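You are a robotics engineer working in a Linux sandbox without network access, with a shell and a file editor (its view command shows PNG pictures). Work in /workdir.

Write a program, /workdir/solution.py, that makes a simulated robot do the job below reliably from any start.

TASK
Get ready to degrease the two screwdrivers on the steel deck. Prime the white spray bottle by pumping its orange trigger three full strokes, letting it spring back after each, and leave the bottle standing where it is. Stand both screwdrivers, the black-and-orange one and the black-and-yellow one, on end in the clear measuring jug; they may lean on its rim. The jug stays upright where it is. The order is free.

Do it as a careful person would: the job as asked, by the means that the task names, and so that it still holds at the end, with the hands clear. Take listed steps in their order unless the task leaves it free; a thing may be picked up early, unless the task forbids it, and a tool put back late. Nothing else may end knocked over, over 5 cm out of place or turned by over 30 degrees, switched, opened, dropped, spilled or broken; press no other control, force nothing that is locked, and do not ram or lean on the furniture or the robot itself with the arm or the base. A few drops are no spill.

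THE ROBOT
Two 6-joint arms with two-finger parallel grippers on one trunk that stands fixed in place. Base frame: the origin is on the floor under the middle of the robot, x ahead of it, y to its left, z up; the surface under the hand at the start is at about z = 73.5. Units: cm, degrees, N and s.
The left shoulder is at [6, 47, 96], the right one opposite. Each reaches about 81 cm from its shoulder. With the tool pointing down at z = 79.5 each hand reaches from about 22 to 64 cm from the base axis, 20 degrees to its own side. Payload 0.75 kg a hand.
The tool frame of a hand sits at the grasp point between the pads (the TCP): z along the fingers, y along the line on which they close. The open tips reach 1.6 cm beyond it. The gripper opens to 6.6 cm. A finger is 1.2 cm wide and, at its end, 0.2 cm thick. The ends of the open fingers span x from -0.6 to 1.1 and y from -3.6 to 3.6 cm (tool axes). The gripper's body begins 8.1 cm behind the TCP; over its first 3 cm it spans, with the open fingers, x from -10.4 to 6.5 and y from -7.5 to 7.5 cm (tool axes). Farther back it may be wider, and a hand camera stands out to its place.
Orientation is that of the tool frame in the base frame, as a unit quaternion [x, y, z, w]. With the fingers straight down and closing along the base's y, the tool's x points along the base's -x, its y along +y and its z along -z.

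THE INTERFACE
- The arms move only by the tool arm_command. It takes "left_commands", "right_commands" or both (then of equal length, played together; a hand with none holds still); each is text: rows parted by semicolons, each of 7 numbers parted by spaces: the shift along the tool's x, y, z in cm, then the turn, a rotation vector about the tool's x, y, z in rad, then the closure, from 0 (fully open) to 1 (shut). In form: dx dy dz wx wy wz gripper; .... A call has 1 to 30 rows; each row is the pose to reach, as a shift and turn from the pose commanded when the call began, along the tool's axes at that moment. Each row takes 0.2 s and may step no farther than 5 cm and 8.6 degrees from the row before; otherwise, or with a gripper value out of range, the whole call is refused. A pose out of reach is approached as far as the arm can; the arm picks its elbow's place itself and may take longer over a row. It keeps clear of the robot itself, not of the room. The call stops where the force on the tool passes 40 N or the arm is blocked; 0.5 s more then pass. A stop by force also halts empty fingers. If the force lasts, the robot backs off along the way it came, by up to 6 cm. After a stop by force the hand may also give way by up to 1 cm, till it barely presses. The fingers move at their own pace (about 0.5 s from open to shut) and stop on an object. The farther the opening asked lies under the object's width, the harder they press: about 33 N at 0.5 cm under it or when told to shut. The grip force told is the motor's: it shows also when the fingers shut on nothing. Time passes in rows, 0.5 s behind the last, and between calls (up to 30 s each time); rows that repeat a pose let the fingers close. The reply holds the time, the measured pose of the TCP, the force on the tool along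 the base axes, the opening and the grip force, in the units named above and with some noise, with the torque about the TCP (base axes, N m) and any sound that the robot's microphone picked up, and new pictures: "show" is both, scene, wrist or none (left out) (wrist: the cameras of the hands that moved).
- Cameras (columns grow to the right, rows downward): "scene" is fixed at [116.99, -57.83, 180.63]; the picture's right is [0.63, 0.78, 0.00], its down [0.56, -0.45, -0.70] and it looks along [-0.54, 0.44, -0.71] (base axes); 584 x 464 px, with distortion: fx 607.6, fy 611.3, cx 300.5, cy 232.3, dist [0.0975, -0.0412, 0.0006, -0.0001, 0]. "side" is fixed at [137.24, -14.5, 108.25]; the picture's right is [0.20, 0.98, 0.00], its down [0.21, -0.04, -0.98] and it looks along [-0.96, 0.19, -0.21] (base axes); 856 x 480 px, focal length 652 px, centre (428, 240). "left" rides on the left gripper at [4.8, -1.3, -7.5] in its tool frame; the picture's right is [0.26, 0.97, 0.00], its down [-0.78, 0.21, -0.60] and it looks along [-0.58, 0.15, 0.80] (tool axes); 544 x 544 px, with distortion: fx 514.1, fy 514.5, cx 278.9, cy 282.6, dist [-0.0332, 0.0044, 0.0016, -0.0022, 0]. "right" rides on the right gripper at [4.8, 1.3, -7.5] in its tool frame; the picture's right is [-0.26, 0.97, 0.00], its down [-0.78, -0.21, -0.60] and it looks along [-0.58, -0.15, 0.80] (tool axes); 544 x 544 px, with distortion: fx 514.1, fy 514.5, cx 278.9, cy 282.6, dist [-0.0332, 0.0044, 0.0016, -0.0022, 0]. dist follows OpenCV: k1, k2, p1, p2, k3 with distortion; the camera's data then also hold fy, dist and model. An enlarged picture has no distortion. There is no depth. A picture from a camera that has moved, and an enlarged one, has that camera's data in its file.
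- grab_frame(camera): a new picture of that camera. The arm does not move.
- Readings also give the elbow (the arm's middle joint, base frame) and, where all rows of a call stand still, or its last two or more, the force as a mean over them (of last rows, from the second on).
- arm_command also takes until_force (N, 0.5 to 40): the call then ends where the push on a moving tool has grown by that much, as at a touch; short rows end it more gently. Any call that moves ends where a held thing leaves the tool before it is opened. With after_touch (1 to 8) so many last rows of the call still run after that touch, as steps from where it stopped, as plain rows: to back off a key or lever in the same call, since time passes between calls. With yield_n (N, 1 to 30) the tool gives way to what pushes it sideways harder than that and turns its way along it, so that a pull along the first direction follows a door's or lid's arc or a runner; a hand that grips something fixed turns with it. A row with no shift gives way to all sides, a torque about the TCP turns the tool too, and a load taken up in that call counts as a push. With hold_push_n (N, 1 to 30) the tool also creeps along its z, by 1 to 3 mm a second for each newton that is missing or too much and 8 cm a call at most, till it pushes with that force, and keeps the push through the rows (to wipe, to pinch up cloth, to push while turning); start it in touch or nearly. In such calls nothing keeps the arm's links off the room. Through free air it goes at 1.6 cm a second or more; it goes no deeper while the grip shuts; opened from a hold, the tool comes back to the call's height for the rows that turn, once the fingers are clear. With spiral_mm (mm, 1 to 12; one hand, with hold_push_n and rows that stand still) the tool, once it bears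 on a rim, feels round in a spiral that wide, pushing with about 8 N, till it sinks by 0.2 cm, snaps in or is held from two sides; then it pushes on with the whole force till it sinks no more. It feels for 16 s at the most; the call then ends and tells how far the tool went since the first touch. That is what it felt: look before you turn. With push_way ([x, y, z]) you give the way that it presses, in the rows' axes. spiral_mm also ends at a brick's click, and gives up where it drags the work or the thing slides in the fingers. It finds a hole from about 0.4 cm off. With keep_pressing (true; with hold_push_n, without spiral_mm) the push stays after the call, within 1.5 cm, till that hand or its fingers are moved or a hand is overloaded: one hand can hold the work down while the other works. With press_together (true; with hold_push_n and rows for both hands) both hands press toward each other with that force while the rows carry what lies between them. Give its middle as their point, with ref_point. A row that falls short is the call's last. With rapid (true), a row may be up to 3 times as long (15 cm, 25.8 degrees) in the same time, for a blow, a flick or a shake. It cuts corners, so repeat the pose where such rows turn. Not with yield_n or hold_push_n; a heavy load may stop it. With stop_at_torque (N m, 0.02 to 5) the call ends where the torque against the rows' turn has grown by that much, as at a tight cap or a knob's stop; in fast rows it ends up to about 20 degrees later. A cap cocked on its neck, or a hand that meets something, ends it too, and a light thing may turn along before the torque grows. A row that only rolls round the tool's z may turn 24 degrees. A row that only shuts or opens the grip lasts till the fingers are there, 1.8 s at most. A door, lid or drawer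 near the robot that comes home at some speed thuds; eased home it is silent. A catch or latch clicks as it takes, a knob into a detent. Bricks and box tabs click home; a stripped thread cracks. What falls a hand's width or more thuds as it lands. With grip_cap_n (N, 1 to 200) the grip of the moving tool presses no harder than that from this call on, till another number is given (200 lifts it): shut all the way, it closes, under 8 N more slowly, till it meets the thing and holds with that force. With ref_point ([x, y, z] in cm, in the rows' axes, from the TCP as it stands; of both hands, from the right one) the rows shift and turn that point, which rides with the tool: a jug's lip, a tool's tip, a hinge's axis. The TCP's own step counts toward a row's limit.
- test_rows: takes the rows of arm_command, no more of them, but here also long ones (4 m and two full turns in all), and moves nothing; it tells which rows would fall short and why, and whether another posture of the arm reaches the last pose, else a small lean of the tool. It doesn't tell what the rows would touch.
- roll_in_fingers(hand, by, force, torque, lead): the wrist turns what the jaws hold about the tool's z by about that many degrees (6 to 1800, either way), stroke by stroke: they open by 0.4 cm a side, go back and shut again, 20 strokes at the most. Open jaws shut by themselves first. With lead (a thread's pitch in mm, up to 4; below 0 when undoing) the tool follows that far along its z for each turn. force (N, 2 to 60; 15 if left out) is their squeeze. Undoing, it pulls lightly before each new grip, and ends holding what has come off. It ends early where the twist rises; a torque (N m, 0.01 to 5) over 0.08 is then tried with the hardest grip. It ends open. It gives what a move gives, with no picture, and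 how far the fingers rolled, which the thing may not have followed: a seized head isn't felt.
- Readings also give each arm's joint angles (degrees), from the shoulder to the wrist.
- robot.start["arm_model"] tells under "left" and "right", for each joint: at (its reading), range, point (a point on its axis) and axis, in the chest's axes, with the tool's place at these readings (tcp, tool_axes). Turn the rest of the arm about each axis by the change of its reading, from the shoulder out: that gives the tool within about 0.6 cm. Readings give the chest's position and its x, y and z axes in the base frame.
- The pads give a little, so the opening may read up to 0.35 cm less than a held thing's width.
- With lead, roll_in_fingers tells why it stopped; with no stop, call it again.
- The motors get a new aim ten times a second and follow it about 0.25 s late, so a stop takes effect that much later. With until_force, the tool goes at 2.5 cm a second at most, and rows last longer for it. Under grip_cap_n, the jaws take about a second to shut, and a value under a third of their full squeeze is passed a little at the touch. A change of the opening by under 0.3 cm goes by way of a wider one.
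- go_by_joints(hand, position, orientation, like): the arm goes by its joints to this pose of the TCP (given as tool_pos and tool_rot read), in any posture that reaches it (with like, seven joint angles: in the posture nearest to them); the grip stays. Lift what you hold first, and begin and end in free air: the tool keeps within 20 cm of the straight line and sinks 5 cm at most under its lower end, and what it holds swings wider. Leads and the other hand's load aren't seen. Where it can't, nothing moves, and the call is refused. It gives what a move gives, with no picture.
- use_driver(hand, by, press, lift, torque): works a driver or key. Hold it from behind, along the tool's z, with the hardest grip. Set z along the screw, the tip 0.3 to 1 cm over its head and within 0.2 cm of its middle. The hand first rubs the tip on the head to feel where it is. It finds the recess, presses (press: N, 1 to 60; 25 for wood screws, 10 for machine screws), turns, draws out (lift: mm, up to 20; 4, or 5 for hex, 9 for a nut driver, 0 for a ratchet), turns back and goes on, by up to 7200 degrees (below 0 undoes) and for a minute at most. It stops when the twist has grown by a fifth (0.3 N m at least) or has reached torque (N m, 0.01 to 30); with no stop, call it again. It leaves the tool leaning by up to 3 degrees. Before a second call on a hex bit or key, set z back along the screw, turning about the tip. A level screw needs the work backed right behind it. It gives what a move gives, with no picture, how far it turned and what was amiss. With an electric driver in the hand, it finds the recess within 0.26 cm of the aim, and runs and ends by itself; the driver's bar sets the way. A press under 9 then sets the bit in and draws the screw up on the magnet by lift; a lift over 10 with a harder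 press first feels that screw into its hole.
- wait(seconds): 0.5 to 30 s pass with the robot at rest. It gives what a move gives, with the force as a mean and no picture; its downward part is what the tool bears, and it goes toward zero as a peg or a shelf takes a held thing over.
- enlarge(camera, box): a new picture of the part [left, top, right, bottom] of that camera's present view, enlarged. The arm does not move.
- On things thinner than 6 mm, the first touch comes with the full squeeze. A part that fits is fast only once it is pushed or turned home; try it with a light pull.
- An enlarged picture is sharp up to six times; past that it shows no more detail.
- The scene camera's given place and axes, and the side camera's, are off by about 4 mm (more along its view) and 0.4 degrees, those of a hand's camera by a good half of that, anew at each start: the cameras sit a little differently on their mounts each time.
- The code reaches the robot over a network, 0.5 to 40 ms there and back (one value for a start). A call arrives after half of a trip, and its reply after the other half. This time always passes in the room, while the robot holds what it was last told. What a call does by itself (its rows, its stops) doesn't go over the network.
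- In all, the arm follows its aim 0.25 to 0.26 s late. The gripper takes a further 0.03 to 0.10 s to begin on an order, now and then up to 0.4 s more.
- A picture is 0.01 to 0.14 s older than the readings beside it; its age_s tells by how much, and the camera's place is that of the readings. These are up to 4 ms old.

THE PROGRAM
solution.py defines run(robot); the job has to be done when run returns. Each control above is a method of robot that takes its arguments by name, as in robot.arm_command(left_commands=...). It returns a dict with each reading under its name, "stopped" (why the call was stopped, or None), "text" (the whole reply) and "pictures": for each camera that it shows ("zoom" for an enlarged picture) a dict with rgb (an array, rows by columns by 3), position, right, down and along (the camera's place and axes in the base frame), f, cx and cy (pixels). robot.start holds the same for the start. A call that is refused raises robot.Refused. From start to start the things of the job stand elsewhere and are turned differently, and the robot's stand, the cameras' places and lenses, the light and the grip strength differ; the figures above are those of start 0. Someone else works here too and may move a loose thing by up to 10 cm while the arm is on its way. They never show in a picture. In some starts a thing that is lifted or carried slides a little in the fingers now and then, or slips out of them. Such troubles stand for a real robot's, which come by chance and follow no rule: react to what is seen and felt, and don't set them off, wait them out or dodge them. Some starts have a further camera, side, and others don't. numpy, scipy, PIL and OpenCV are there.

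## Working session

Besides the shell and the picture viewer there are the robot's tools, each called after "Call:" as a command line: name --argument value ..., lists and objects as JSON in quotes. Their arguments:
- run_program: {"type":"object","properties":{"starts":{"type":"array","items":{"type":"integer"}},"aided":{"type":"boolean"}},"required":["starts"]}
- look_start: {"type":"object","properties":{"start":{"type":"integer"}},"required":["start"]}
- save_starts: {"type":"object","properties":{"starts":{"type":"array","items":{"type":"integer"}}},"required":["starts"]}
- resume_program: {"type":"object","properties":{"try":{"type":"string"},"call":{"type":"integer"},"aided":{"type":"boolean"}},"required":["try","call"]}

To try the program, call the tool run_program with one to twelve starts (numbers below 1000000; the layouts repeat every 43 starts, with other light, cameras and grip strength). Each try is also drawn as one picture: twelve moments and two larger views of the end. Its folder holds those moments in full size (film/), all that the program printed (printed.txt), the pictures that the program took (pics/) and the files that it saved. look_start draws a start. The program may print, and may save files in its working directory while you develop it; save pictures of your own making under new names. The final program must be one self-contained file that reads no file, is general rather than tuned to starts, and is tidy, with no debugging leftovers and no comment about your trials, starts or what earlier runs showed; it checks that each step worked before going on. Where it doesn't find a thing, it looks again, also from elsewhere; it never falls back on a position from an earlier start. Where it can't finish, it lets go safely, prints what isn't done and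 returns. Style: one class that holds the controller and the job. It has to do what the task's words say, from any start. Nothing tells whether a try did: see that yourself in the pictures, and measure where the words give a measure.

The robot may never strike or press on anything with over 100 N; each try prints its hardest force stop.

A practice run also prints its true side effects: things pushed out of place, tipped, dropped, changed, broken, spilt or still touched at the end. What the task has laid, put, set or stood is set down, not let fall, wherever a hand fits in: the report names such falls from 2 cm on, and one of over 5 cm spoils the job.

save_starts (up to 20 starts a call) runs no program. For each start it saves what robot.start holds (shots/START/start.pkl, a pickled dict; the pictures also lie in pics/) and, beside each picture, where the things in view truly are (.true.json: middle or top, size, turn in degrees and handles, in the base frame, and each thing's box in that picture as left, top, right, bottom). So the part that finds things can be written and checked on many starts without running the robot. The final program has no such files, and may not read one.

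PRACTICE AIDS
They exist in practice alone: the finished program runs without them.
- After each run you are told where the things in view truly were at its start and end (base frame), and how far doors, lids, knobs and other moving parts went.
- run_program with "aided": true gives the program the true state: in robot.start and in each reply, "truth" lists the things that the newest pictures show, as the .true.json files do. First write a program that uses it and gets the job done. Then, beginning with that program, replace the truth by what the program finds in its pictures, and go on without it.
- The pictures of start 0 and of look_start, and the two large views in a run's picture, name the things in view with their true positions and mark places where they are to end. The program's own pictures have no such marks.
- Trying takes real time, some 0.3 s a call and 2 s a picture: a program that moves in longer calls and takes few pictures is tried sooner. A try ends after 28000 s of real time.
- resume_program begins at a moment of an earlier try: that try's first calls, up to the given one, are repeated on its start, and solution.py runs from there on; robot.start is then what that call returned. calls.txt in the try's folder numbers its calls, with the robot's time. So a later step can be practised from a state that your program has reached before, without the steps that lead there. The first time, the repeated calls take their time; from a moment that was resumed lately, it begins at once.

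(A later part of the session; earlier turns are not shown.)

```bash
cd /workdir; cat src/c_vision.py
```

```text
# ---------------------------------------------------------------- pictures

KEY = {'orange screwdriver': 'orange', 'yellow screwdriver': 'yellow', 'jug': 'pale blue', 'bottle': 'orange',
       'tape measure': 'dark'}
ANCHOR = {'orange screwdriver': 4.5 * X, 'yellow screwdriver': 4.5 * X, 'jug': 7 * Z, 'bottle': 21.9 * Z,
          'tape measure': 3.3 * Z}
WARM = ('orange', 'yellow')
# The scores from which a sighting counts: found afresh, and followed from a known pose.
SURE, LIKELY = 0.68, 0.55


def ramp(value, zero, one):
    return np.clip((value - zero) / (one - zero), 0, 1)


def camera_of(picture):
    """A pinhole view: the camera's pose, its lens and the picture without distortion."""
    frame = pose(picture['position'])
    frame[:3, :3] = Rotation.from_matrix(np.array([picture[k] for k in ('right', 'down', 'along')]).T).as_matrix()
    lens = np.array([[picture['f'], 0, picture['cx']], [0, picture.get('fy', picture['f']), picture['cy']], Z])
    rgb = np.ascontiguousarray(picture['rgb'], np.float32)
    seen = np.ones(rgb.shape[:2], np.float32)
    if picture.get('dist') is not None:
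        rgb, seen = (cv2.undistort(image, lens, np.asarray(picture['dist'], float)) for image in (rgb, seen))
    return {'pose': frame, 'lens': lens, 'rgb': rgb, 'seen': seen > 0.99}


def project(view, points):
    """Pixels and depths of points."""
    local = (np.asarray(points, float) - view['pose'][:3, 3]) @ view['pose'][:3, :3]
    return (local @ view['lens'].T)[..., :2] / np.maximum(local[..., 2:], 0.2), local[..., 2]


def pick(image, pixels, outside=0):
    """The image's values at the nearest pixels."""
    column, row = np.moveaxis(np.rint(np.clip(pixels, -1, 1e5)).astype(np.int32), -1, 0)
    height, width = image.shape[:2]
    inside = (column >= 0) & (column < width) & (row >= 0) & (row < height)
    return np.where(inside, image[row.clip(0, height - 1), column.clip(0, width - 1)], outside)


def deck_colour(view):
    """The colour in which this camera shows the bare deck."""
    pixels, depth = project(view, np.stack(np.broadcast_arrays(*np.ogrid[30:66, -55:75], DECK), -1).reshape(-1, 3))
    pixels = pixels[(depth > 5) & (pick(view['seen'], pixels) > 0)]
    colours = np.stack([pick(view['rgb'][..., k], pixels) for k in range(3)], -1)
    if len(colours) < 50:
        colours = view['rgb'].reshape(-1, 3)
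    light = colours.mean(1)
    bright = light > 0.6 * np.percentile(light, 75)
    return np.median(colours[bright] / light[bright, None], 0) * np.median(light[bright])


def classify(view, grey):
    """Adds a map for each colour to the view, and the smooth images in which edges are sought."""
    red, green, blue = np.moveaxis(cv2.GaussianBlur(view['rgb'], (0, 0), 0.8) / grey.astype(np.float32), -1, 0)
    light = (red + green + blue) / 3
    warmth = (red - blue) / (red + blue + 0.1)
    hue = (red - green) / np.maximum(red - blue, 1e-3)
    vivid = ramp(warmth, 0.18, 0.3) * ramp(light, 0.08, 0.16)
    deep_blue = ramp(warmth, -0.22, -0.3) * ramp(light, 0.1, 0.2)
    view['maps'] = {
        'orange': vivid * ramp(hue, 0.38, 0.48) * ramp(hue, 0.95, 0.85),
        'yellow': vivid * ramp(hue, 0.44, 0.34),
        'pale blue': ramp(warmth, -0.05, -0.1) * ramp(warmth, -0.3, -0.24) * ramp(light, 0.3, 0.5),
        'deep blue': deep_blue,
        'dark': np.maximum(ramp(light, 0.7, 0.5) * (1 - vivid), deep_blue),
        'white': ramp(light, 1.1, 1.4) * ramp(np.abs(warmth), 0.2, 0.1)}
    view['light'] = light
    view['edges'] = {'warm': red - blue, 'light': 0.5 * np.log(light + 0.15)}
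    return view


def draw(view, shape, frame):
    """Which part shows at each pixel (-1 for none), and each part's outline as indices of its points."""
    parts = np.full(view['seen'].shape, -1, np.int16)
    placed = [place(frame, points) for _, points in shape]
    outlines = {}
    for k in np.argsort([-np.linalg.norm(points.mean(0) - view['pose'][:3, 3]) for points in placed]):
        pixels, depth = project(view, placed[k])
        front = np.flatnonzero(depth > 0.5)
        if len(front) >= 3:
            hull = front[cv2.convexHull(pixels[front].astype(np.float32), returnPoints=False).ravel()]
            cv2.fillConvexPoly(parts, np.rint(pixels[hull] * 8).astype(np.int32), int(k), shift=3)
            if len(front) == len(depth):
                outlines[k] = hull
    return parts, outlines


def mask(view, shape, frame):
    """Leaves out what this shape covers in the view."""
    view['seen'] &= cv2.dilate((draw(view, shape, frame)[0] >= 0).astype(np.uint8), np.ones((7, 7))) == 0


def uncovered(view):
    """The view without what may stand before the jug or in it: the dark arms and the screwdrivers."""
    maps, light = view['maps'], view['light']
    clear = maps['pale blue'] > 0.5
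    dark = light < (min(0.6, 0.75 * np.median(light[clear])) if clear.any() else 0.6)
    cover = (dark | (np.maximum.reduce([maps['deep blue'], maps['orange'], maps['yellow']]) > 0.5)) & ~clear
    return dict(view, seen=view['seen'] & (cv2.dilate(cover.astype(np.uint8), np.ones((3, 3))) == 0))


def contour(view, shape, frame, colours, count=260):
    """Points on the visible borders of these colours: (point, outward normal, inner colour, outer colour)."""
    parts, outlines = draw(view, shape, frame)
    names = np.array([str(colour) for colour, _ in shape] + ['ground'])
    found = [np.zeros((0, 3))], [np.zeros((0, 2))], [names[:0]], [names[:0]]
    for k, hull in outlines.items():
        if names[k] not in colours:
            continue
        corners = shape[k][1][np.append(hull, hull[0])]
        pixels = project(view, place(frame, corners))[0]
        sides = np.diff(pixels, axis=0)
        run = np.append(0, np.cumsum(np.linalg.norm(sides, axis=1)))
        at = np.arange(0.7, run[-1], max(2.0, run[-1] / 600))
        side = np.searchsorted(run, at) - 1
        share = ((at - run[side]) / (run[side + 1] - run[side]))[:, None]
        points = corners[side] * (1 - share) + corners[side + 1] * share
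        spots = project(view, place(frame, points))[0]
        normals = sides[side] @ [[0, -1], [1, 0]] / (run[side + 1] - run[side])[:, None]
        outer = names[pick(parts, spots + 2.5 * normals, -1)]
        keep = (pick(parts, spots - 1.2 * normals, -1) == k) & (outer != names[k]) & (outer != 'None')
        for reach in (-4, 0, 4):
            keep &= pick(view['seen'], spots + reach * normals) > 0
        for store, values in zip(found, (points, normals, np.full(len(at), names[k]), outer)):
            store.append(values[keep])
    found = [np.concatenate(store) for store in found]
    return [values[::max(1, len(values) // count)] for values in found]


def edge_offsets(view, spots, normals, inner, outer, reach, by_region):
    """How far along each normal the picture's edge lies, and whether there is one."""
    steps = np.arange(-reach, reach + 1)
    lines = spots[:, None] + steps[:, None] * normals[:, None]
    offsets, sure = np.zeros(len(spots)), np.zeros(len(spots), bool)
    for inside, outside in set(zip(inner, outer)):
        chosen = (inner == inside) & (outer == outside)
        if by_region:
            if inside not in view['maps']:
                continue
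            profile = (pick(view['maps'][inside], lines[chosen]) - 0.5) * pick(view['seen'], lines[chosen])
            total = np.cumsum(profile, 1)
            best = total.argmax(1)
            offsets[chosen] = steps[best] + 0.5
            sure[chosen] = (total.max(1) > 0.5) & (total.max(1) - total[:, -1] > 0.5)
            continue
        if inside in WARM or outside in WARM or inside == 'pale blue':
            image, sign = view['edges']['warm'], 1 if inside in WARM else -1
        else:
            image, sign = view['edges']['light'], 1 if inside == 'white' else -1
        profile = sign * map_coordinates(image, lines[chosen][..., ::-1].transpose(2, 0, 1), order=1, mode='nearest')
        fall = profile[:, :-2] - profile[:, 2:]
        best = (fall * np.exp(-0.5 * (steps[1:-1] / reach) ** 2))[:, 1:-1].argmax(1) + 1
        before, peak, after = (fall[np.arange(len(best)), best + k] for k in (-1, 0, 1))
        offsets[chosen] = steps[best + 1] + np.clip((after - before) / (2 * (2 * peak - before - after) + 1e-9), -1, 1)
        sure[chosen] = (peak > 0.035) & (peak >= np.maximum(before, after))
    return offsets, sure


def fit(view, shape, build, spread, colours, first):
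    """Fits the pose build(numbers) to the picture's edges. The numbers are expected within spread of zero.

    Edges are first sought up to so many pixels away. Gives the numbers and the share of the outline on an edge.
    """
    spread = np.asarray(spread, float)
    numbers, share = np.zeros(len(spread)), 0.0
    for reach in [int(np.clip(k * first, 7, 45)) for k in (1, 0.7, 0.45, 0.25)] + [6, 5, 4, 4]:
        points, normals, inner, outer = contour(view, shape, build(numbers), colours)
        if len(points) < 10:
            return numbers, 0.0
        spots = project(view, place(build(numbers), points))[0]
        offsets, sure = edge_offsets(view, spots, normals, inner, outer, reach, reach > 6)
        slopes = np.stack([((project(view, place(build(numbers + 1e-3 * nudge), points))[0] - spots) * normals).sum(1)
                           for nudge in np.diag(spread)], 1) * 1e3
        step, noise = np.zeros(len(spread)), max(1.2, reach / 4)
        for _ in range(5):
            weights = sure / (1 + ((offsets - slopes @ step) / noise) ** 2) / (2.5 * noise) ** 2
            step = np.linalg.solve(slopes.T @ (weights[:, None] * slopes) + np.eye(len(spread)),
                                   slopes.T @ (weights * offsets) - numbers / spread)
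        numbers = numbers + step * spread
        share = float(np.mean(sure & (np.abs(offsets - slopes @ step) < 3)))
    return numbers, share


def agreement(view, shape, frame, key):
    """How well the picture shows the shape's key colour at this pose (1 at best), and the share of it in view."""
    parts = draw(view, shape, frame)[0]
    keyed, dark, label = (np.isin(parts, [k for k, (colour, _) in enumerate(shape) if colour == wanted])
                          for wanted in (key, 'dark', 'label'))
    own = keyed & view['seen']
    if own.sum() < 12:
        return 0.0, 0.0
    width = 2 * max(2, int(0.12 * np.sqrt(own.sum()))) + 1
    around = (cv2.dilate(own.astype(np.uint8), np.ones((width, width))) > 0) & ~keyed & ~label & view['seen']
    score = view['maps'][key][own].mean() - 0.7 * view['maps'][key][around].sum() / max(around.sum(), 1)
    if (dark & view['seen']).any():
        score = min(score, view['maps']['dark'][dark & view['seen']].mean() + 0.2)
    if key == 'dark':
        score *= ramp(view['maps']['deep blue'][own].mean(), 0.005, 0.03)
    points = np.vstack([(corners + corners.mean(0)) / 2 for colour, corners in shape if colour == key])
    pixels, depth = project(view, place(frame, points))
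    return float(score), float(np.mean((depth > 1) & (pick(view['seen'], pixels) > 0)))


def match(view, name, build, spread, search, shape=None):
    """Fits a thing within search (cm) of build(0). A sighting holds its pose, the numbers, a score and the share
    of it that is in view."""
    shape, key = shape or SHAPES[name], KEY[name]
    depth = project(view, place(build(np.zeros(len(spread))), ANCHOR[name]))[1]
    colours = (key, 'dark', 'steel') if name in DRIVERS else (key,)
    numbers, share = fit(view, shape, build, spread, colours, search * view['lens'][0, 0] / max(depth, 1))
    fill, shown = agreement(view, shape, build(numbers), key)
    return {'pose': build(numbers), 'numbers': numbers, 'score': min((fill + share) / 2, fill + 0.15), 'shown': shown,
            'fill': fill, 'outline': share}


def track(view, name, frame, shift, turn, shape=None):
    """Fits a thing that lies within about shift and turn of a pose. With no turn, it only slides on the deck."""
    anchor = place(frame, ANCHOR[name])
    spread = [shift] * 3 + [turn] * 3 if turn else [shift] * 2 + [1e-6] * 4
    return match(view, name, lambda numbers: pose(anchor + numbers[:3], numbers[3:]) @ pose(-anchor) @ frame,
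                 spread, 1.5 * shift, shape)


def probes(name):
    """Points of a thing with the colour that they show from any side, and a weight."""
    key = KEY[name]
    if name in DRIVERS:
        return ([((x, 0, 0), key, 1.0) for x in (-4.0, 3.9, 5.0)] + [((x, 0, 0), 'dark', 0.4) for x in (-2, 0, 2)]
                + [((x, 0, 0), key, -0.5) for x in (-6.5, -1.5, 1.5, 7.5)]
                + [((x, 0, 0), 'dark', 0.1) for x in (8, 10, 12, 14)]
                + [((x, y, 0), key, -0.2) for x in (-4, 4.5) for y in (-3, 3)])
    if name == 'jug':
        return [(point, key, 1.0) for point in lathe([(0.6, 4.2), (7, 4.8), (13.9, 5.4)], sides=12)]
    if name == 'bottle':
        return ([((x, 0, z), key, 1.0) for x, z in ((-5.2, 26), (-4.1, 20.8), (-4.2, 22.2), (-1, 21.9), (1, 21.9))]
                + [((x, 0, z), key, -0.7) for x, z in ((-1.5, 26), (2.5, 25.5), (0, 18), (0, 15), (-6.5, 21), (4, 20))]
                + [((x, 0, z), 'white', 0.2) for x, z in ((-2, 26.5), (1.5, 26.5), (0, 15), (-2, 12.5), (2, 12.5))])
    return ([((x, y, z), key, 1.0) for x, z in ((-3, 0.6), (3, 0.6), (0, 6), (-2.5, 4.5), (2.5, 4.5)) for y in (-1, 1)]
            + [((x, y, z), key, -0.3) for x, y, z in lathe([(0, 6.5), (7.5, 5)], sides=6)])


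def probe_scores(view, probe_list, frames):
    """For each pose, how well the probes match."""
    points, colours, weights = zip(*probe_list)
    pixels, depth = project(view, place(frames, points))
    known = (depth > 1) * pick(view['seen'], pixels)
    return sum(weight * known[:, k] * pick(view['maps'][colour], pixels[:, k])
               for k, (colour, weight) in enumerate(zip(colours, weights))) / sum(w for w in weights if w > 0)


def candidates(view, name, centre, reach, count=3):
    """The best distinct resting states (x, y, yaw) within reach (in x and y) of centre."""
    step = 0.7 if name == 'tape measure' else 0.5
    grid = np.stack(np.meshgrid(*(np.arange(c - r, c + r + step, step) for c, r in zip(centre, reach))), -1)
    grid = grid.reshape(-1, 2)
    height = place(resting(name, 0, 0, 0), ANCHOR[name])[2]
    pixels, depth = project(view, np.column_stack([grid, np.full(len(grid), height)]))
    seeds = view['maps'][KEY[name]] * view['seen']
    if name == 'tape measure':
        width = int(7 * view['lens'][0, 0] / max(np.median(depth), 25)) + 1
        seeds = seeds * cv2.dilate(view['maps']['deep blue'], np.ones((width, width)))
    grid = grid[(depth > 1) & (pick(seeds, pixels) > 0.4)]
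    if not len(grid):
        return []
    grid = grid[::1 + len(grid) // 3000]
    yaws = rad({'jug': [0], 'tape measure': range(0, 180, 15), 'bottle': range(0, 360, 10)}.get(name, range(0, 360, 6)))
    frames = np.repeat([resting(name, 0, 0, yaw) for yaw in yaws], len(grid), 0)
    frames[:, :2, 3] = np.tile(grid, (len(yaws), 1)) - (frames[:, :3, :3] @ ANCHOR[name])[:, :2]
    scores = probe_scores(view, probes(name), frames)
    states = np.column_stack([frames[:, :2, 3], np.repeat(yaws, len(grid))])
    found = []
    while len(found) < count and scores.max() > 0.3:
        best = states[scores.argmax()]
        alike = (np.linalg.norm(states[:, :2] - best[:2], axis=1) < 3) & (np.abs(wrap(states[:, 2] - best[2])) < 0.8)
        top = states[alike & (scores > scores.max() - 0.02)]
        found.append(np.append(top[:, :2].mean(0), best[2] + wrap(top[:, 2] - best[2]).mean()))
        scores[alike] = 0
    return found


def seek(view, name, frames, shape):
    """Fits a screwdriver that is off the deck, from the likeliest of these poses, whose height is about right."""
    frames, key = np.array(frames), KEY[name]
    pixels, depth = project(view, place(frames, [points.mean(0) for colour, points in shape if colour == key]))
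    blobs = cv2.GaussianBlur(view['maps'][key] * view['seen'], (0, 0), view['lens'][0, 0] / max(depth.mean(), 20))
    likely = frames[np.argsort(-pick(blobs, pixels).sum(1))[:40]]
    first = max(likely, key=lambda frame: agreement(view, shape, frame, key)[0])
    middle = first[:3, 3]
    return match(view, name, lambda numbers: pose(middle + numbers[:3], numbers[3:]) @ pose(-middle) @ first,
                 [1.5, 1.5, 0.5] + [rad(4)] * 3, 1.0, shape)


def likeness(view, shape, frame, key):
    """How much of a shape shows its colours at this pose, less how much of its key colour lies right beside it."""
    parts, maps = draw(view, shape, frame)[0], view['maps']
    own = (parts >= 0) & view['seen']
    width = int(0.1 * view['lens'][0, 0]) | 1
    near = (cv2.dilate(own.astype(np.uint8), np.ones((width, width))) > 0) & view['seen']
    keyed = np.isin(parts, [k for k, (colour, _) in enumerate(shape) if colour == key])
    right = np.where(keyed, np.maximum(maps[key], 0.5 * maps['dark']), maps['dark'])[own].sum()
    return float(right / (own.sum() + 2 * maps[key][near & ~keyed].sum() + 1))


def sight_held(view, name, tool, in_hand):
    """The best sighting of a screwdriver that had this pose in the fingers, and may have slid or swung since.

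    Where the picture tells little and doesn't speak against that pose, it stays.
    """
    def near(guess, shape=SHAPES[name], play=1):
        seen = match(view, name, lambda numbers: tool @ pose(numbers[:3], numbers[3:]) @ guess,
                     [0.8, 0.15 * play, 0.4, rad(1.5), rad(6), rad(1.5) * play], 1.0, shape)
        score = (seen['outline'] + seen['fill'] + likeness(view, shape[:3], seen['pose'], KEY[name])) / 3
        return dict(seen, score=score - 0.1 * min(gap(tool @ in_hand, seen['pose'])[1], 0.5))

    found = [near(in_hand), {'pose': tool @ in_hand}]
    found[1]['score'] = 0.6 * likeness(view, SHAPES[name][:3], tool @ in_hand, KEY[name])
    if found[0]['score'] < 0.8:
        small = {'pose': view['pose'], 'lens': view['lens'] * [[0.25], [0.25], [1]], 'seen': view['seen'][::4, ::4],
                 'maps': {colour: image[::4, ::4] for colour, image in view['maps'].items()}}
        guesses = [pose((0.3, 0, depth), swing * Y) @ shifted(in_hand, -in_hand[:3, 3]) @ pose(along * X)
                   for swing in rad(np.arange(-120, 121, 10)) for depth in (0, 0.8, 1.6) for along in range(-1, 5)]
        guesses = sorted((guess for guess in guesses if guess[2, 0] > min(in_hand[2, 0], 0) - 0.2),
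                         key=lambda guess: -likeness(small, SHAPES[name][:3], tool @ guess, KEY[name]))
        for guess in [in_hand] + guesses[:10]:
            guess = inverse(tool) @ near(guess, play=3)['pose']
            found += [near(guess), near(guess, ROLLED[name], 2)]
    return max(found, key=lambda seen: seen['score'])


def sight_standing(view, name, jug):
    """The best sighting of the part of a screwdriver that stands out of the jug."""
    tips = [np.zeros(2)] + [point[:2] for point in lathe([(0, 2), (0, 4)], sides=8)]
    frames = [standing(name, jug, tip, side) for tip in tips for side in rad(np.arange(0, 360, 10))]
    top = [SHAPES[name][0], ('dark', lathe([(-2.95, 1.64), (-0.8, 1.66)], X, 0.96)),
           (None, lathe([(-0.8, 1.66), (3.4, 1.23)], X, 0.96))]
    return seek(view, name, frames, top)


def sight_rim(view, jug, turn):
    """The best sighting of the partly hidden jug near this pose; None if too little of its outline shows."""
    view, body, found = uncovered(view), SHAPES['jug'][:1], []
    for shift in (0 * X, 3 * X, -3 * X, 3 * Y, -3 * Y):
        seen = track(view, 'jug', shifted(jug, shift), 1.2, turn, body)
        if len(contour(view, body, seen['pose'], (KEY['jug'],))[0]) > 45:
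            found.append((seen['score'] - 0.02 * gap(jug, seen['pose'])[0], seen))
    return max(found, key=lambda pair: pair[0])[1] if found else None


def handle_evidence(view, frame):
    """For each of JUG_YAWS, how much of the jug's handle shows there (or is missing) beside its body."""
    body = cv2.dilate((draw(view, SHAPES['jug'][:1], frame)[0] >= 0).astype(np.uint8), np.ones((3, 3))) > 0
    points = [(7, 0, 13.1), (8.3, 0, 13.1)] + [(9.5, 0, z) for z in np.arange(4.0, 13)]
    pixels, depth = project(view, place(frame @ turned(Z, JUG_YAWS - heading(frame[:3, 0])), points))
    evidence = (view['maps']['pale blue'] - 0.25 * (1 - view['maps']['dark'])) * (view['seen'] & ~body)
    return (pick(evidence, pixels) * (depth > 1)).sum(1)


def sight(view, name, centre=(49, -8), reach=(25, 62)):
    """The best sighting of a resting thing in one view, or None. It also holds the state (x, y, yaw).

    A hand's camera may be higher or lower and tilted about the tool; the sighting's pose takes that in.
    """
    best, pivot = None, view.get('pivot')
    view = uncovered(view) if name == 'jug' else view
    for state in candidates(view, name, centre, reach, 1 if name == 'jug' else 3):
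        def build(numbers, state=state):
            frame = resting(name, *(state + numbers[:3]))
            if pivot is None:
                return frame
            return pose(pivot + numbers[3] * Z, np.append(numbers[4:], 0)) @ pose(-pivot) @ frame

        spread = [2, 2, 1e-6 if name == 'jug' else 0.2] + ([] if pivot is None else [1.0, rad(3), rad(3)])
        found = match(view, name, build, spread, 1.2, SHAPES['jug'][:1] if name == 'jug' else None)
        if best is None or found['score'] > best['score']:
            best = dict(found, state=state + found['numbers'][:3])
    if best and name == 'jug':
        best['handle'] = handle_evidence(view, best['pose'])
    return best


def sight_near(view, name, frame):
    """The same for a thing that should rest at this pose, seen by a hand's camera that may point well off."""
    eye, pivot = view['pose'], view['pivot']
    turns = (turned(X, rad(np.arange(-16, 17)))[:, None, None] @ turned(Y, rad(np.arange(-20, 21)))[:, None]
             @ turned(Z, rad([-6, 0, 6]))).reshape(-1, 4, 4)
    frames = np.concatenate([eye @ pose(nearer * Z) @ turns @ inverse(eye) @ frame for nearer in (-1.5, 0, 1.5)])
    seen = track(view, name, frames[probe_scores(view, probes(name), frames).argmax()], 1.0, rad(5))
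    seen = track(view, name, seen['pose'], 0.8, rad(4))
    up = (seen['pose'] @ inverse(frame))[:3, 2]
    level = pose(pivot, np.cross(up, Z)) @ pose(-pivot) @ seen['pose']
    return dict(seen, state=np.append(level[:2, 3], heading(level[:3, 0])))


def counts(name, seen, shown):
    """Whether a sighting is good, with at least this share of the thing in view. Of the clear jug, less will do."""
    least = (LIKELY, min(shown, 0.5)) if name == 'jug' else (SURE, shown)
    return bool(seen) and seen['score'] > least[0] and seen['shown'] > least[1]
```

```bash
cd /workdir; cat src/d_arm.py
```

```text
# ---------------------------------------------------------------- arms

HANDS = ('left', 'right')
SIDE = {'left': 1, 'right': -1}
SHOULDER = {hand: np.array([6.0, 47 * SIDE[hand], 96]) for hand in HANDS}
READING_SIGN = {'left': np.array([-1, 1, 1, -1, 1, -1]), 'right': np.ones(6)}
UPPER_ARM, FOREARM, HAND_LENGTH, WIDEST = np.array([5.955, 0, 30]), 30.0, 19.98, 6.6
# The joints' ranges, less the straight elbow and the straight wrist, near which the tool is hard to steer.
LOWEST, HIGHEST = rad([[-175, -104, 20, -175, 10, -175], [175, 70, 172, 175, 126, 175]])
# About how far the hand's farthest part moves for each radian of a joint.
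LEVER = np.array([50, 45, 38, 20, 24, 14])


def links(hand, joints):
    """The poses of the elbow, the wrist and the tool."""
    angle = np.moveaxis(np.asarray(joints, float), -1, 0)
    elbow = pose(SHOULDER[hand]) @ turned(Z, angle[0]) @ turned(Y, angle[1]) @ pose(UPPER_ARM)
    wrist = elbow @ turned(Y, angle[2]) @ pose(FOREARM * Z)
    return elbow, wrist, wrist @ turned(Z, angle[3]) @ turned(Y, angle[4]) @ turned(Z, angle[5]) @ pose(HAND_LENGTH * Z)


def joints_for(hand, frames):
    """The joint angles for tool poses. A pose out of reach gets a straight elbow, which is out of range."""
    x, y, z = np.moveaxis(frames[..., :3, 3] - HAND_LENGTH * frames[..., :3, 2] - SHOULDER[hand], -1, 0)
    upper, crank = np.linalg.norm(UPPER_ARM), np.arctan2(UPPER_ARM[0], UPPER_ARM[2])
    bend = np.arccos(np.clip((x * x + y * y + z * z - upper ** 2 - FOREARM ** 2) / (2 * upper * FOREARM), -1, 1))
    swing = np.arctan2(y, x)
    lift = np.arctan2(np.hypot(x, y), z) - np.arctan2(FOREARM * np.sin(bend), upper + FOREARM * np.cos(bend)) - crank
    rest = turned(Y, -lift - bend - crank) @ turned(Z, -swing) @ frames
    return np.stack([swing, lift, bend + crank, np.arctan2(rest[..., 1, 2], rest[..., 0, 2]),
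                     np.arccos(np.clip(rest[..., 2, 2], -1, 1)), np.arctan2(rest[..., 2, 1], -rest[..., 2, 0])], -1)


def leeway(joints):
    """How far the nearest joint is from the end of its range. The arm also needs some reach to spare, and its wrist
    has to stay in front of the shoulder's upright axis, round which it would whirl."""
    lift, bend = joints[..., 1], joints[..., 2]
    out, up = UPPER_ARM[0] + FOREARM * np.sin(bend), UPPER_ARM[2] + FOREARM * np.cos(bend)
    return np.minimum.reduce([np.minimum(joints - LOWEST, HIGHEST - joints).min(-1), (60.4 - np.hypot(out, up)) / 10,
                              (out * np.cos(lift) + up * np.sin(lift) - 10) / 25])


def sweep(corners, step):
    """Joint angles along straight legs through the corners, about step (cm) apart."""
    legs = [np.linspace(first, second, int(np.linalg.norm((second - first) * LEVER) / step) + 2)[1:]
            for first, second in zip(corners, corners[1:])]
    return np.vstack([corners[0]] + legs)


def finger_balls(opening):
    """Balls (x, y, z, radius) in the tool frame that fill the fingers."""
    one = [(0.33, 0.15, 1.1, 0.55), (0.2, 0.45, 0, 0.9), (0.1, 0.85, -1.4, 1.25), (0.7, 1.3, -3, 1.25),
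           (-0.7, 1.3, -3, 1.25), (1.4, 1.6, -5, 1.5), (-1.4, 1.6, -5, 1.5), (0, 1.6, -6.5, 1.9)]
    return np.array([(x, side * (y + opening / 2), z, radius) for x, y, z, radius in one for side in (1, -1)])


def hand_balls(hand):
    """The same for the rest of the hand: rail, plate, camera, motor housing, body and wrist."""
    return np.array([(0, y, -8.5, 2.3) for y in (-6, -3, 0, 3, 6)]
                    + [(x, y, -8.5, 1.8) for x in (-2.2, 2.2) for y in (-3.5, 0, 3.5)]
                    + [(5.3, -1.3 * SIDE[hand], -8.4, 2.0), (3.5, 0, -10.5, 2.0), (-5.5, 0, -11.3, 2.7)]
                    + [(x, y, -11.3, 2.5) for x in (-7, -9.2) for y in (-1, 1)]
                    + [(-0.5, 0, z, 3.6) for z in (-12, -15, -18, -21)])


def driver_balls(name, in_hand):
    """The same for a screwdriver that has this pose in the tool frame."""
    stations = np.array([(x, 1.7) for x in (-3.2, -1.5, 0.3, 2)] + [(x, 1.4) for x in (3.5, 4.8)]
                        + [(x, 0.4) for x in np.linspace(6.5, REACH[name] - 0.4, 7)])
    return np.column_stack([place(in_hand, np.outer(stations[:, 0], X)), stations[:, 1]])


def arm_balls(hand, joints, carried):
    """The centres, in the base frame, and the radii of the balls that the tool carries and those of the arm."""
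    elbow, _, tool = links(hand, joints)
    upper = SHOULDER[hand] + np.linspace(0.2, 1, 5)[:, None] * (elbow[..., None, :3, 3] - SHOULDER[hand])
    lower = place(elbow @ turned(Y, np.asarray(joints)[..., 2]), np.outer(np.linspace(5, 26, 6), Z))
    return (np.concatenate([place(tool, carried[:, :3]), lower, upper], -2),
            np.concatenate([carried[:, 3], np.full(6, 3.8), np.full(5, 5.0)]))


def clearance(centres, radii, tree, floor=DECK, most=6.0):
    """For each set of balls, its least distance from the points in the tree, the deck, the robot's own stand
    and the post at the deck's left end."""
    x, y, z = np.moveaxis(centres, -1, 0)
    room = np.minimum.reduce([z - floor, np.maximum(x - 19, z - 88), np.maximum(32 - x, 66 - y), np.hypot(x, y) - 6,
                              tree.query(centres, distance_upper_bound=most + radii.max())[0]])
    return np.minimum((room - radii).min(-1), most)


def blocked_view(eye, points, centres, radii):
    """For each set of balls and its points, the share of the points that the balls hide from the eye."""
    rays = points - eye
    length = np.linalg.norm(rays, axis=-1)[..., None]
    along = (rays / length) @ np.swapaxes(centres - eye, -1, -2)
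    aside = ((centres - eye) ** 2).sum(-1)[..., None, :] - along ** 2
    return ((aside < radii ** 2) & (along < length)).any(-1).mean(-1)


def grip_on(way, tilt, roll, station, opening):
    """The tool's pose in the frame of a lying screwdriver, with the fingertips just above the deck.

    The tool's x points to the tip (way 1) or the butt (way -1), and the fingers lean toward the tip by tilt.
    """
    grip = pose(turn=roll * X) @ pose(turn=(np.pi - tilt) * Y) @ pose(turn=(way > 0) * np.pi * Z)
    tips = place(grip, np.vstack([points for _, points in finger_shape(opening)]))
    rise = max((0.25 if roll else 0.55) - 1.52 - tips[:, 2].min(), 0) / grip[2, 2]
    return shifted(grip, station * X + rise * grip[:3, 2])


def parking_poses(hand, eye):
    """A pose at the deck's near corner and, if the arm hides the deck from the eye there, one farther out."""
    poses = np.array([pose(SHOULDER[hand], SIDE[hand] * rad(swing) * Z) @ pose((out, 0, 10), np.pi * Y)
                      for swing, out in ((0, 21), (30, 17), (60, 17))])
    deck = np.mgrid[34:67:4, -52:26:4, DECK:DECK + 15:14].reshape(3, -1).T
    hidden = blocked_view(eye, deck, *arm_balls(hand, joints_for(hand, poses), hand_balls(hand)))
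    return poses[sorted({0, np.argmin(hidden + 0.03 * np.arange(len(poses)))})]


# ---------------------------------------------------------------- planning

HOVER = JUG_HEIGHT + 3.0
RELEASE_OPENING = 5.2
BLOCKED = 1e5


def route(hand, start, goal, carried, loaded, tree, chance):
    """Corners, as joint angles, of a short way that keeps clear of things; None if there is none.

    A load is kept low and over the deck, and with room to swing down in the fingers.
    """
    def judge(corners):
        path = sweep(corners, 2.5)
        room, spare = clearance(*arm_balls(hand, path, carried), tree), leeway(path)
        lack = (np.maximum(min(2.0, room[0] - 0.3, room[-1] - 0.3) - room, 0).sum()
                + 20 * np.maximum(min(0, spare[0], spare[-1]) - spare, 0).sum())
        cost = np.linalg.norm(np.diff(path, axis=0) * LEVER, axis=1).sum() + 5 * ((6 - room) ** 2).sum()
        if loaded:
            points = links(hand, path)[2][:, :3, 3]
            below = tree.query(points[:, None] - np.outer((7, 12, 17), Z), distance_upper_bound=5)[0].min(1)
            cost += 3 * (((points[:, 2] - DECK) / 25) ** 2 + (np.maximum(np.abs(points[:, 0] - 48) - 8, 0) / 5) ** 2
                         + np.maximum(5 - below, 0) ** 2).sum()
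        return cost + (lack > 0) * BLOCKED + 50 * lack

    def raised(joints, other):
        tool, far = links(hand, [joints, other])[2]
        inward, onward = (SHOULDER[hand] - tool[:3, 3]) * (0.15, 0.15, 0), (far - tool)[:3, 3] * (1, 1, 0)
        onward *= 13 / max(np.linalg.norm(onward), 13)
        shifts = 4 * Z, 10 * Z, 18 * Z, inward + 8 * Z, inward + 18 * Z, onward + 3 * Z
        found = joints_for(hand, np.array([shifted(tool, shift) for shift in shifts]))
        found = joints + wrap(found - joints)
        return [[]] + [[via] for via in found[leeway(found) > 0]]

    ways = [[start] + first + last + [goal] for first in raised(start, goal) for last in raised(goal, start)]
    costs = [judge(way) for way in ways]
    for attempt in range(600):
        if attempt >= (200 if loaded else 60) and min(costs) < BLOCKED:
            break
        way = list(ways[np.argmin(costs)])
        if len(way) > 4:
            del way[chance.integers(1, len(way) - 1)]
        leg = chance.integers(1, len(way))
        via = way[leg - 1] + chance.uniform(0.2, 0.8) * (way[leg] - way[leg - 1])
        via = via + chance.uniform(0.1, 0.6) * chance.normal((0, -0.5, -0.3, 0, 0, 0), (1, 0.7, 0.7, 1.5, 1, 1.5))
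        ways.append(way[:leg] + [np.clip(via, LOWEST + 0.05, HIGHEST - 0.05)] + way[leg:])
        costs.append(judge(ways[-1]) + 3 * (len(way) - 1))
    return ways[np.argmin(costs)] if min(costs) < BLOCKED else None


def rate_poses(hand, tools, carried, tree):
    """For each sequence of tool poses: the joints' least leeway and the hand's least clearance."""
    joints = joints_for(hand, tools)
    spare = np.where(np.abs(np.diff(joints, axis=-2)).max((-1, -2)) < 1.5, leeway(joints).min(-1), -1)
    room = np.full(len(tools), -9.0)
    if (spare > 0).any():
        room[spare > 0] = clearance(*arm_balls(hand, joints[spare > 0], carried), tree, DECK - 2.5).min(-1)
    return spare, room


def height_over_deck(hand, tools):
    """How far the hand, less its fingers, is above the deck at these poses."""
    balls = hand_balls(hand)
    return (place(tools, balls[:, :3])[..., 2] - balls[:, 3]).min(-1) - DECK


def grasp_stops(grip):
    """The tool's poses on the way to a grip: from where the camera sees all of the handle, to the grip itself."""
    look = 7 if grip[0, 0] > 0 else 4
    return np.array([grip @ pose(offset) for offset in ((look, 0, -12), (1, 0, -5), (0, 0, -2.5), (0, 0, 0))])


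def grip_family(openings, tilts, rolls, stations):
    """For each opening, the merits and the stops of all these grips, with the hand turned either way."""
    kinds = list(itertools.product((-1, 1), rad(tilts), rad(rolls), stations))
    merits = np.array([-6 * abs(roll) - 1.5 * abs(tilt - rad(10)) - 4 * max(abs(tilt) - rad(28), 0) - 0.6 * way
                       - 0.3 * abs(station + 1.8) for way, tilt, roll, station in kinds])
    return {opening: (merits + 0.4 * (opening - WIDEST),
                      np.array([grasp_stops(grip_on(*kind, opening)) for kind in kinds])) for opening in openings}


USUAL_GRIPS = grip_family((WIDEST, 5.4), (-15, 0, 15, 28, 40), (0, -10, 10), (-1.8, -0.6))
AWKWARD_GRIPS = grip_family((5.4, 4.6), (-45, -30, -15, 0, 15, 28, 40), (0, -10, 10, -18, 18), (-2.8, -1.8, -0.6, 1))


def grasp_options(hand, lying, tree, grips):
    """Those of the grips on a lying screwdriver that the hand can reach, each as (merit, grip, opening)."""
    options = []
    for opening, (merits, stops) in grips.items():
        tools = lying @ stops
        spare, room = rate_poses(hand, tools, np.vstack([finger_balls(opening), hand_balls(hand)]), tree)
        room = np.minimum(room, height_over_deck(hand, tools[:, -1]))
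        merits = merits + 1.5 * np.minimum(room, 2.5) + 2 * np.minimum(spare / rad(20), 1)
        options += [(merits[k], stops[k, -1], opening) for k in np.flatnonzero((spare > rad(3)) & (room > 0.3))]
    return options


def stand_option(hand, name, in_hand, jug, tree, neighbour, eye, whim):
    """The best way to stand a held screwdriver in the jug, as (merit, tip, side, spin), or None.

    in_hand is its pose in the tool frame, neighbour a tree of what is in the jug, eye a camera that should see both.
    whim gives so many numbers to add to the merits.
    """
    leans = [(place(pose(turn=side * Z), (along, across, 0))[:2], side) for side in rad(np.arange(0, 360, 30))
             for along, across in ((-1.0, 0), (-0.3, 1.5), (-0.3, -1.5))]
    spins = rad(np.arange(0, 360, 15))
    stands = np.array([standing(name, jug, tip, side, 0.5) for tip, side in leans])
    own = driver_balls(name, np.eye(4))
    apart = np.full(len(stands), 2.5)
    if neighbour is not None:
        for up in np.arange(0, HOVER, 1.5):
            distance = neighbour.query(place(shifted(stands, up * Z), own[:, :3]))[0]
            apart = np.minimum(apart, (distance - own[:, 3]).min(-1))
    drivers = (stands[:, None] @ turned(X, spins)).reshape(-1, 4, 4)
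    tool = drivers @ inverse(in_hand)
    tools = np.stack([shifted(tool, up * Z) for up in (HOVER, 9, 4, 0)]
                     + [shifted(tool @ pose(-back * Z), 0.4 * back * Z) for back in (3, 7)], 1)
    carried = np.vstack([finger_balls(RELEASE_OPENING), hand_balls(hand)])
    spare, room = rate_poses(hand, tools, carried, tree)
    good = np.flatnonzero((spare > rad(3)) & (room > 0.3))
    if not len(good):
        return None
    arm = arm_balls(hand, joints_for(hand, tools[good, 0]), carried)
    hidden = blocked_view(eye, place(shifted(drivers[good], HOVER * Z), np.outer((-4, 3.5, 5, 9, 14), X)), *arm)
    covered = blocked_view(eye, place(jug, lathe([(0, JUG_FOOT), (JUG_HEIGHT, JUG_RIM)], sides=8)), *arm)
    lean = good // len(spins)
    merit = (1.5 * np.minimum(room[good], 2.5) + 2.5 * np.minimum(spare[good] / rad(20), 1) + 1.2 * apart[lean]
             - 2.5 * hidden - 3 * ramp(covered, 0.4, 1) - 0.2 * (lean % 3 > 0) + whim(len(good)))
    best = good[merit.argmax()]
    return (merit.max(), *leans[best // len(spins)], spins[best % len(spins)])


def lay_options(hand, name, in_hand, tree):
    """Free places on the deck for the screwdriver that the hand holds, the roomiest first, each as its pose and the
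    tool's way down. Where the hand cannot lay it flat, one end goes down first and it turns in the fingers."""
    spots = np.array([resting(name, x, y, yaw) for x in (39, 45, 51, 57) for y in range(-48, 36, 7)
                      for yaw in rad(np.arange(0, 360, 30))])
    spots = spots[np.abs(place(spots, REACH[name] * X[None])[:, 0, 0] - 49) < 15]
    carried = np.vstack([finger_balls(RELEASE_OPENING), hand_balls(hand)])
    apart = np.minimum(tree.query(place(spots, driver_balls(name, np.eye(4))[:, :3]))[0].min(-1), 10)
    pinch = place(inverse(in_hand), (0.3, 0, 1)) * X
    axis = in_hand[1, :3] * np.sign(in_hand[1, 1])
    for pitch in rad([0, -15, 12, 25, 40, 55, 70, 85]):
        grip = pose(pinch, pitch * axis) @ pose(-pinch) @ inverse(in_hand)
        end = (REACH[name] if pitch > 0 else -4.5) * X
        arc = [place(pose(end, share * pitch * axis), pinch - end) - pinch for share in (1, 0.75, 0.5, 0.25, 0)]
        ways = np.stack([spots @ shifted(grip, shift) for shift in [arc[0] + 8 * Z] + arc], 1)
        spare, room = rate_poses(hand, np.concatenate([ways, ways[:, -1:] @ pose(-5 * Z)], 1), carried, tree)
        good = np.flatnonzero((spare > rad(5)) & (room > 1) & (apart > 4))
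        if len(good) and height_over_deck(hand, spots[0] @ grip) > 1:
            return [(spots[k], ways[k]) for k in good[np.argsort(-apart[good] - 5 * np.minimum(spare[good], 0.4))]]
    return []
```

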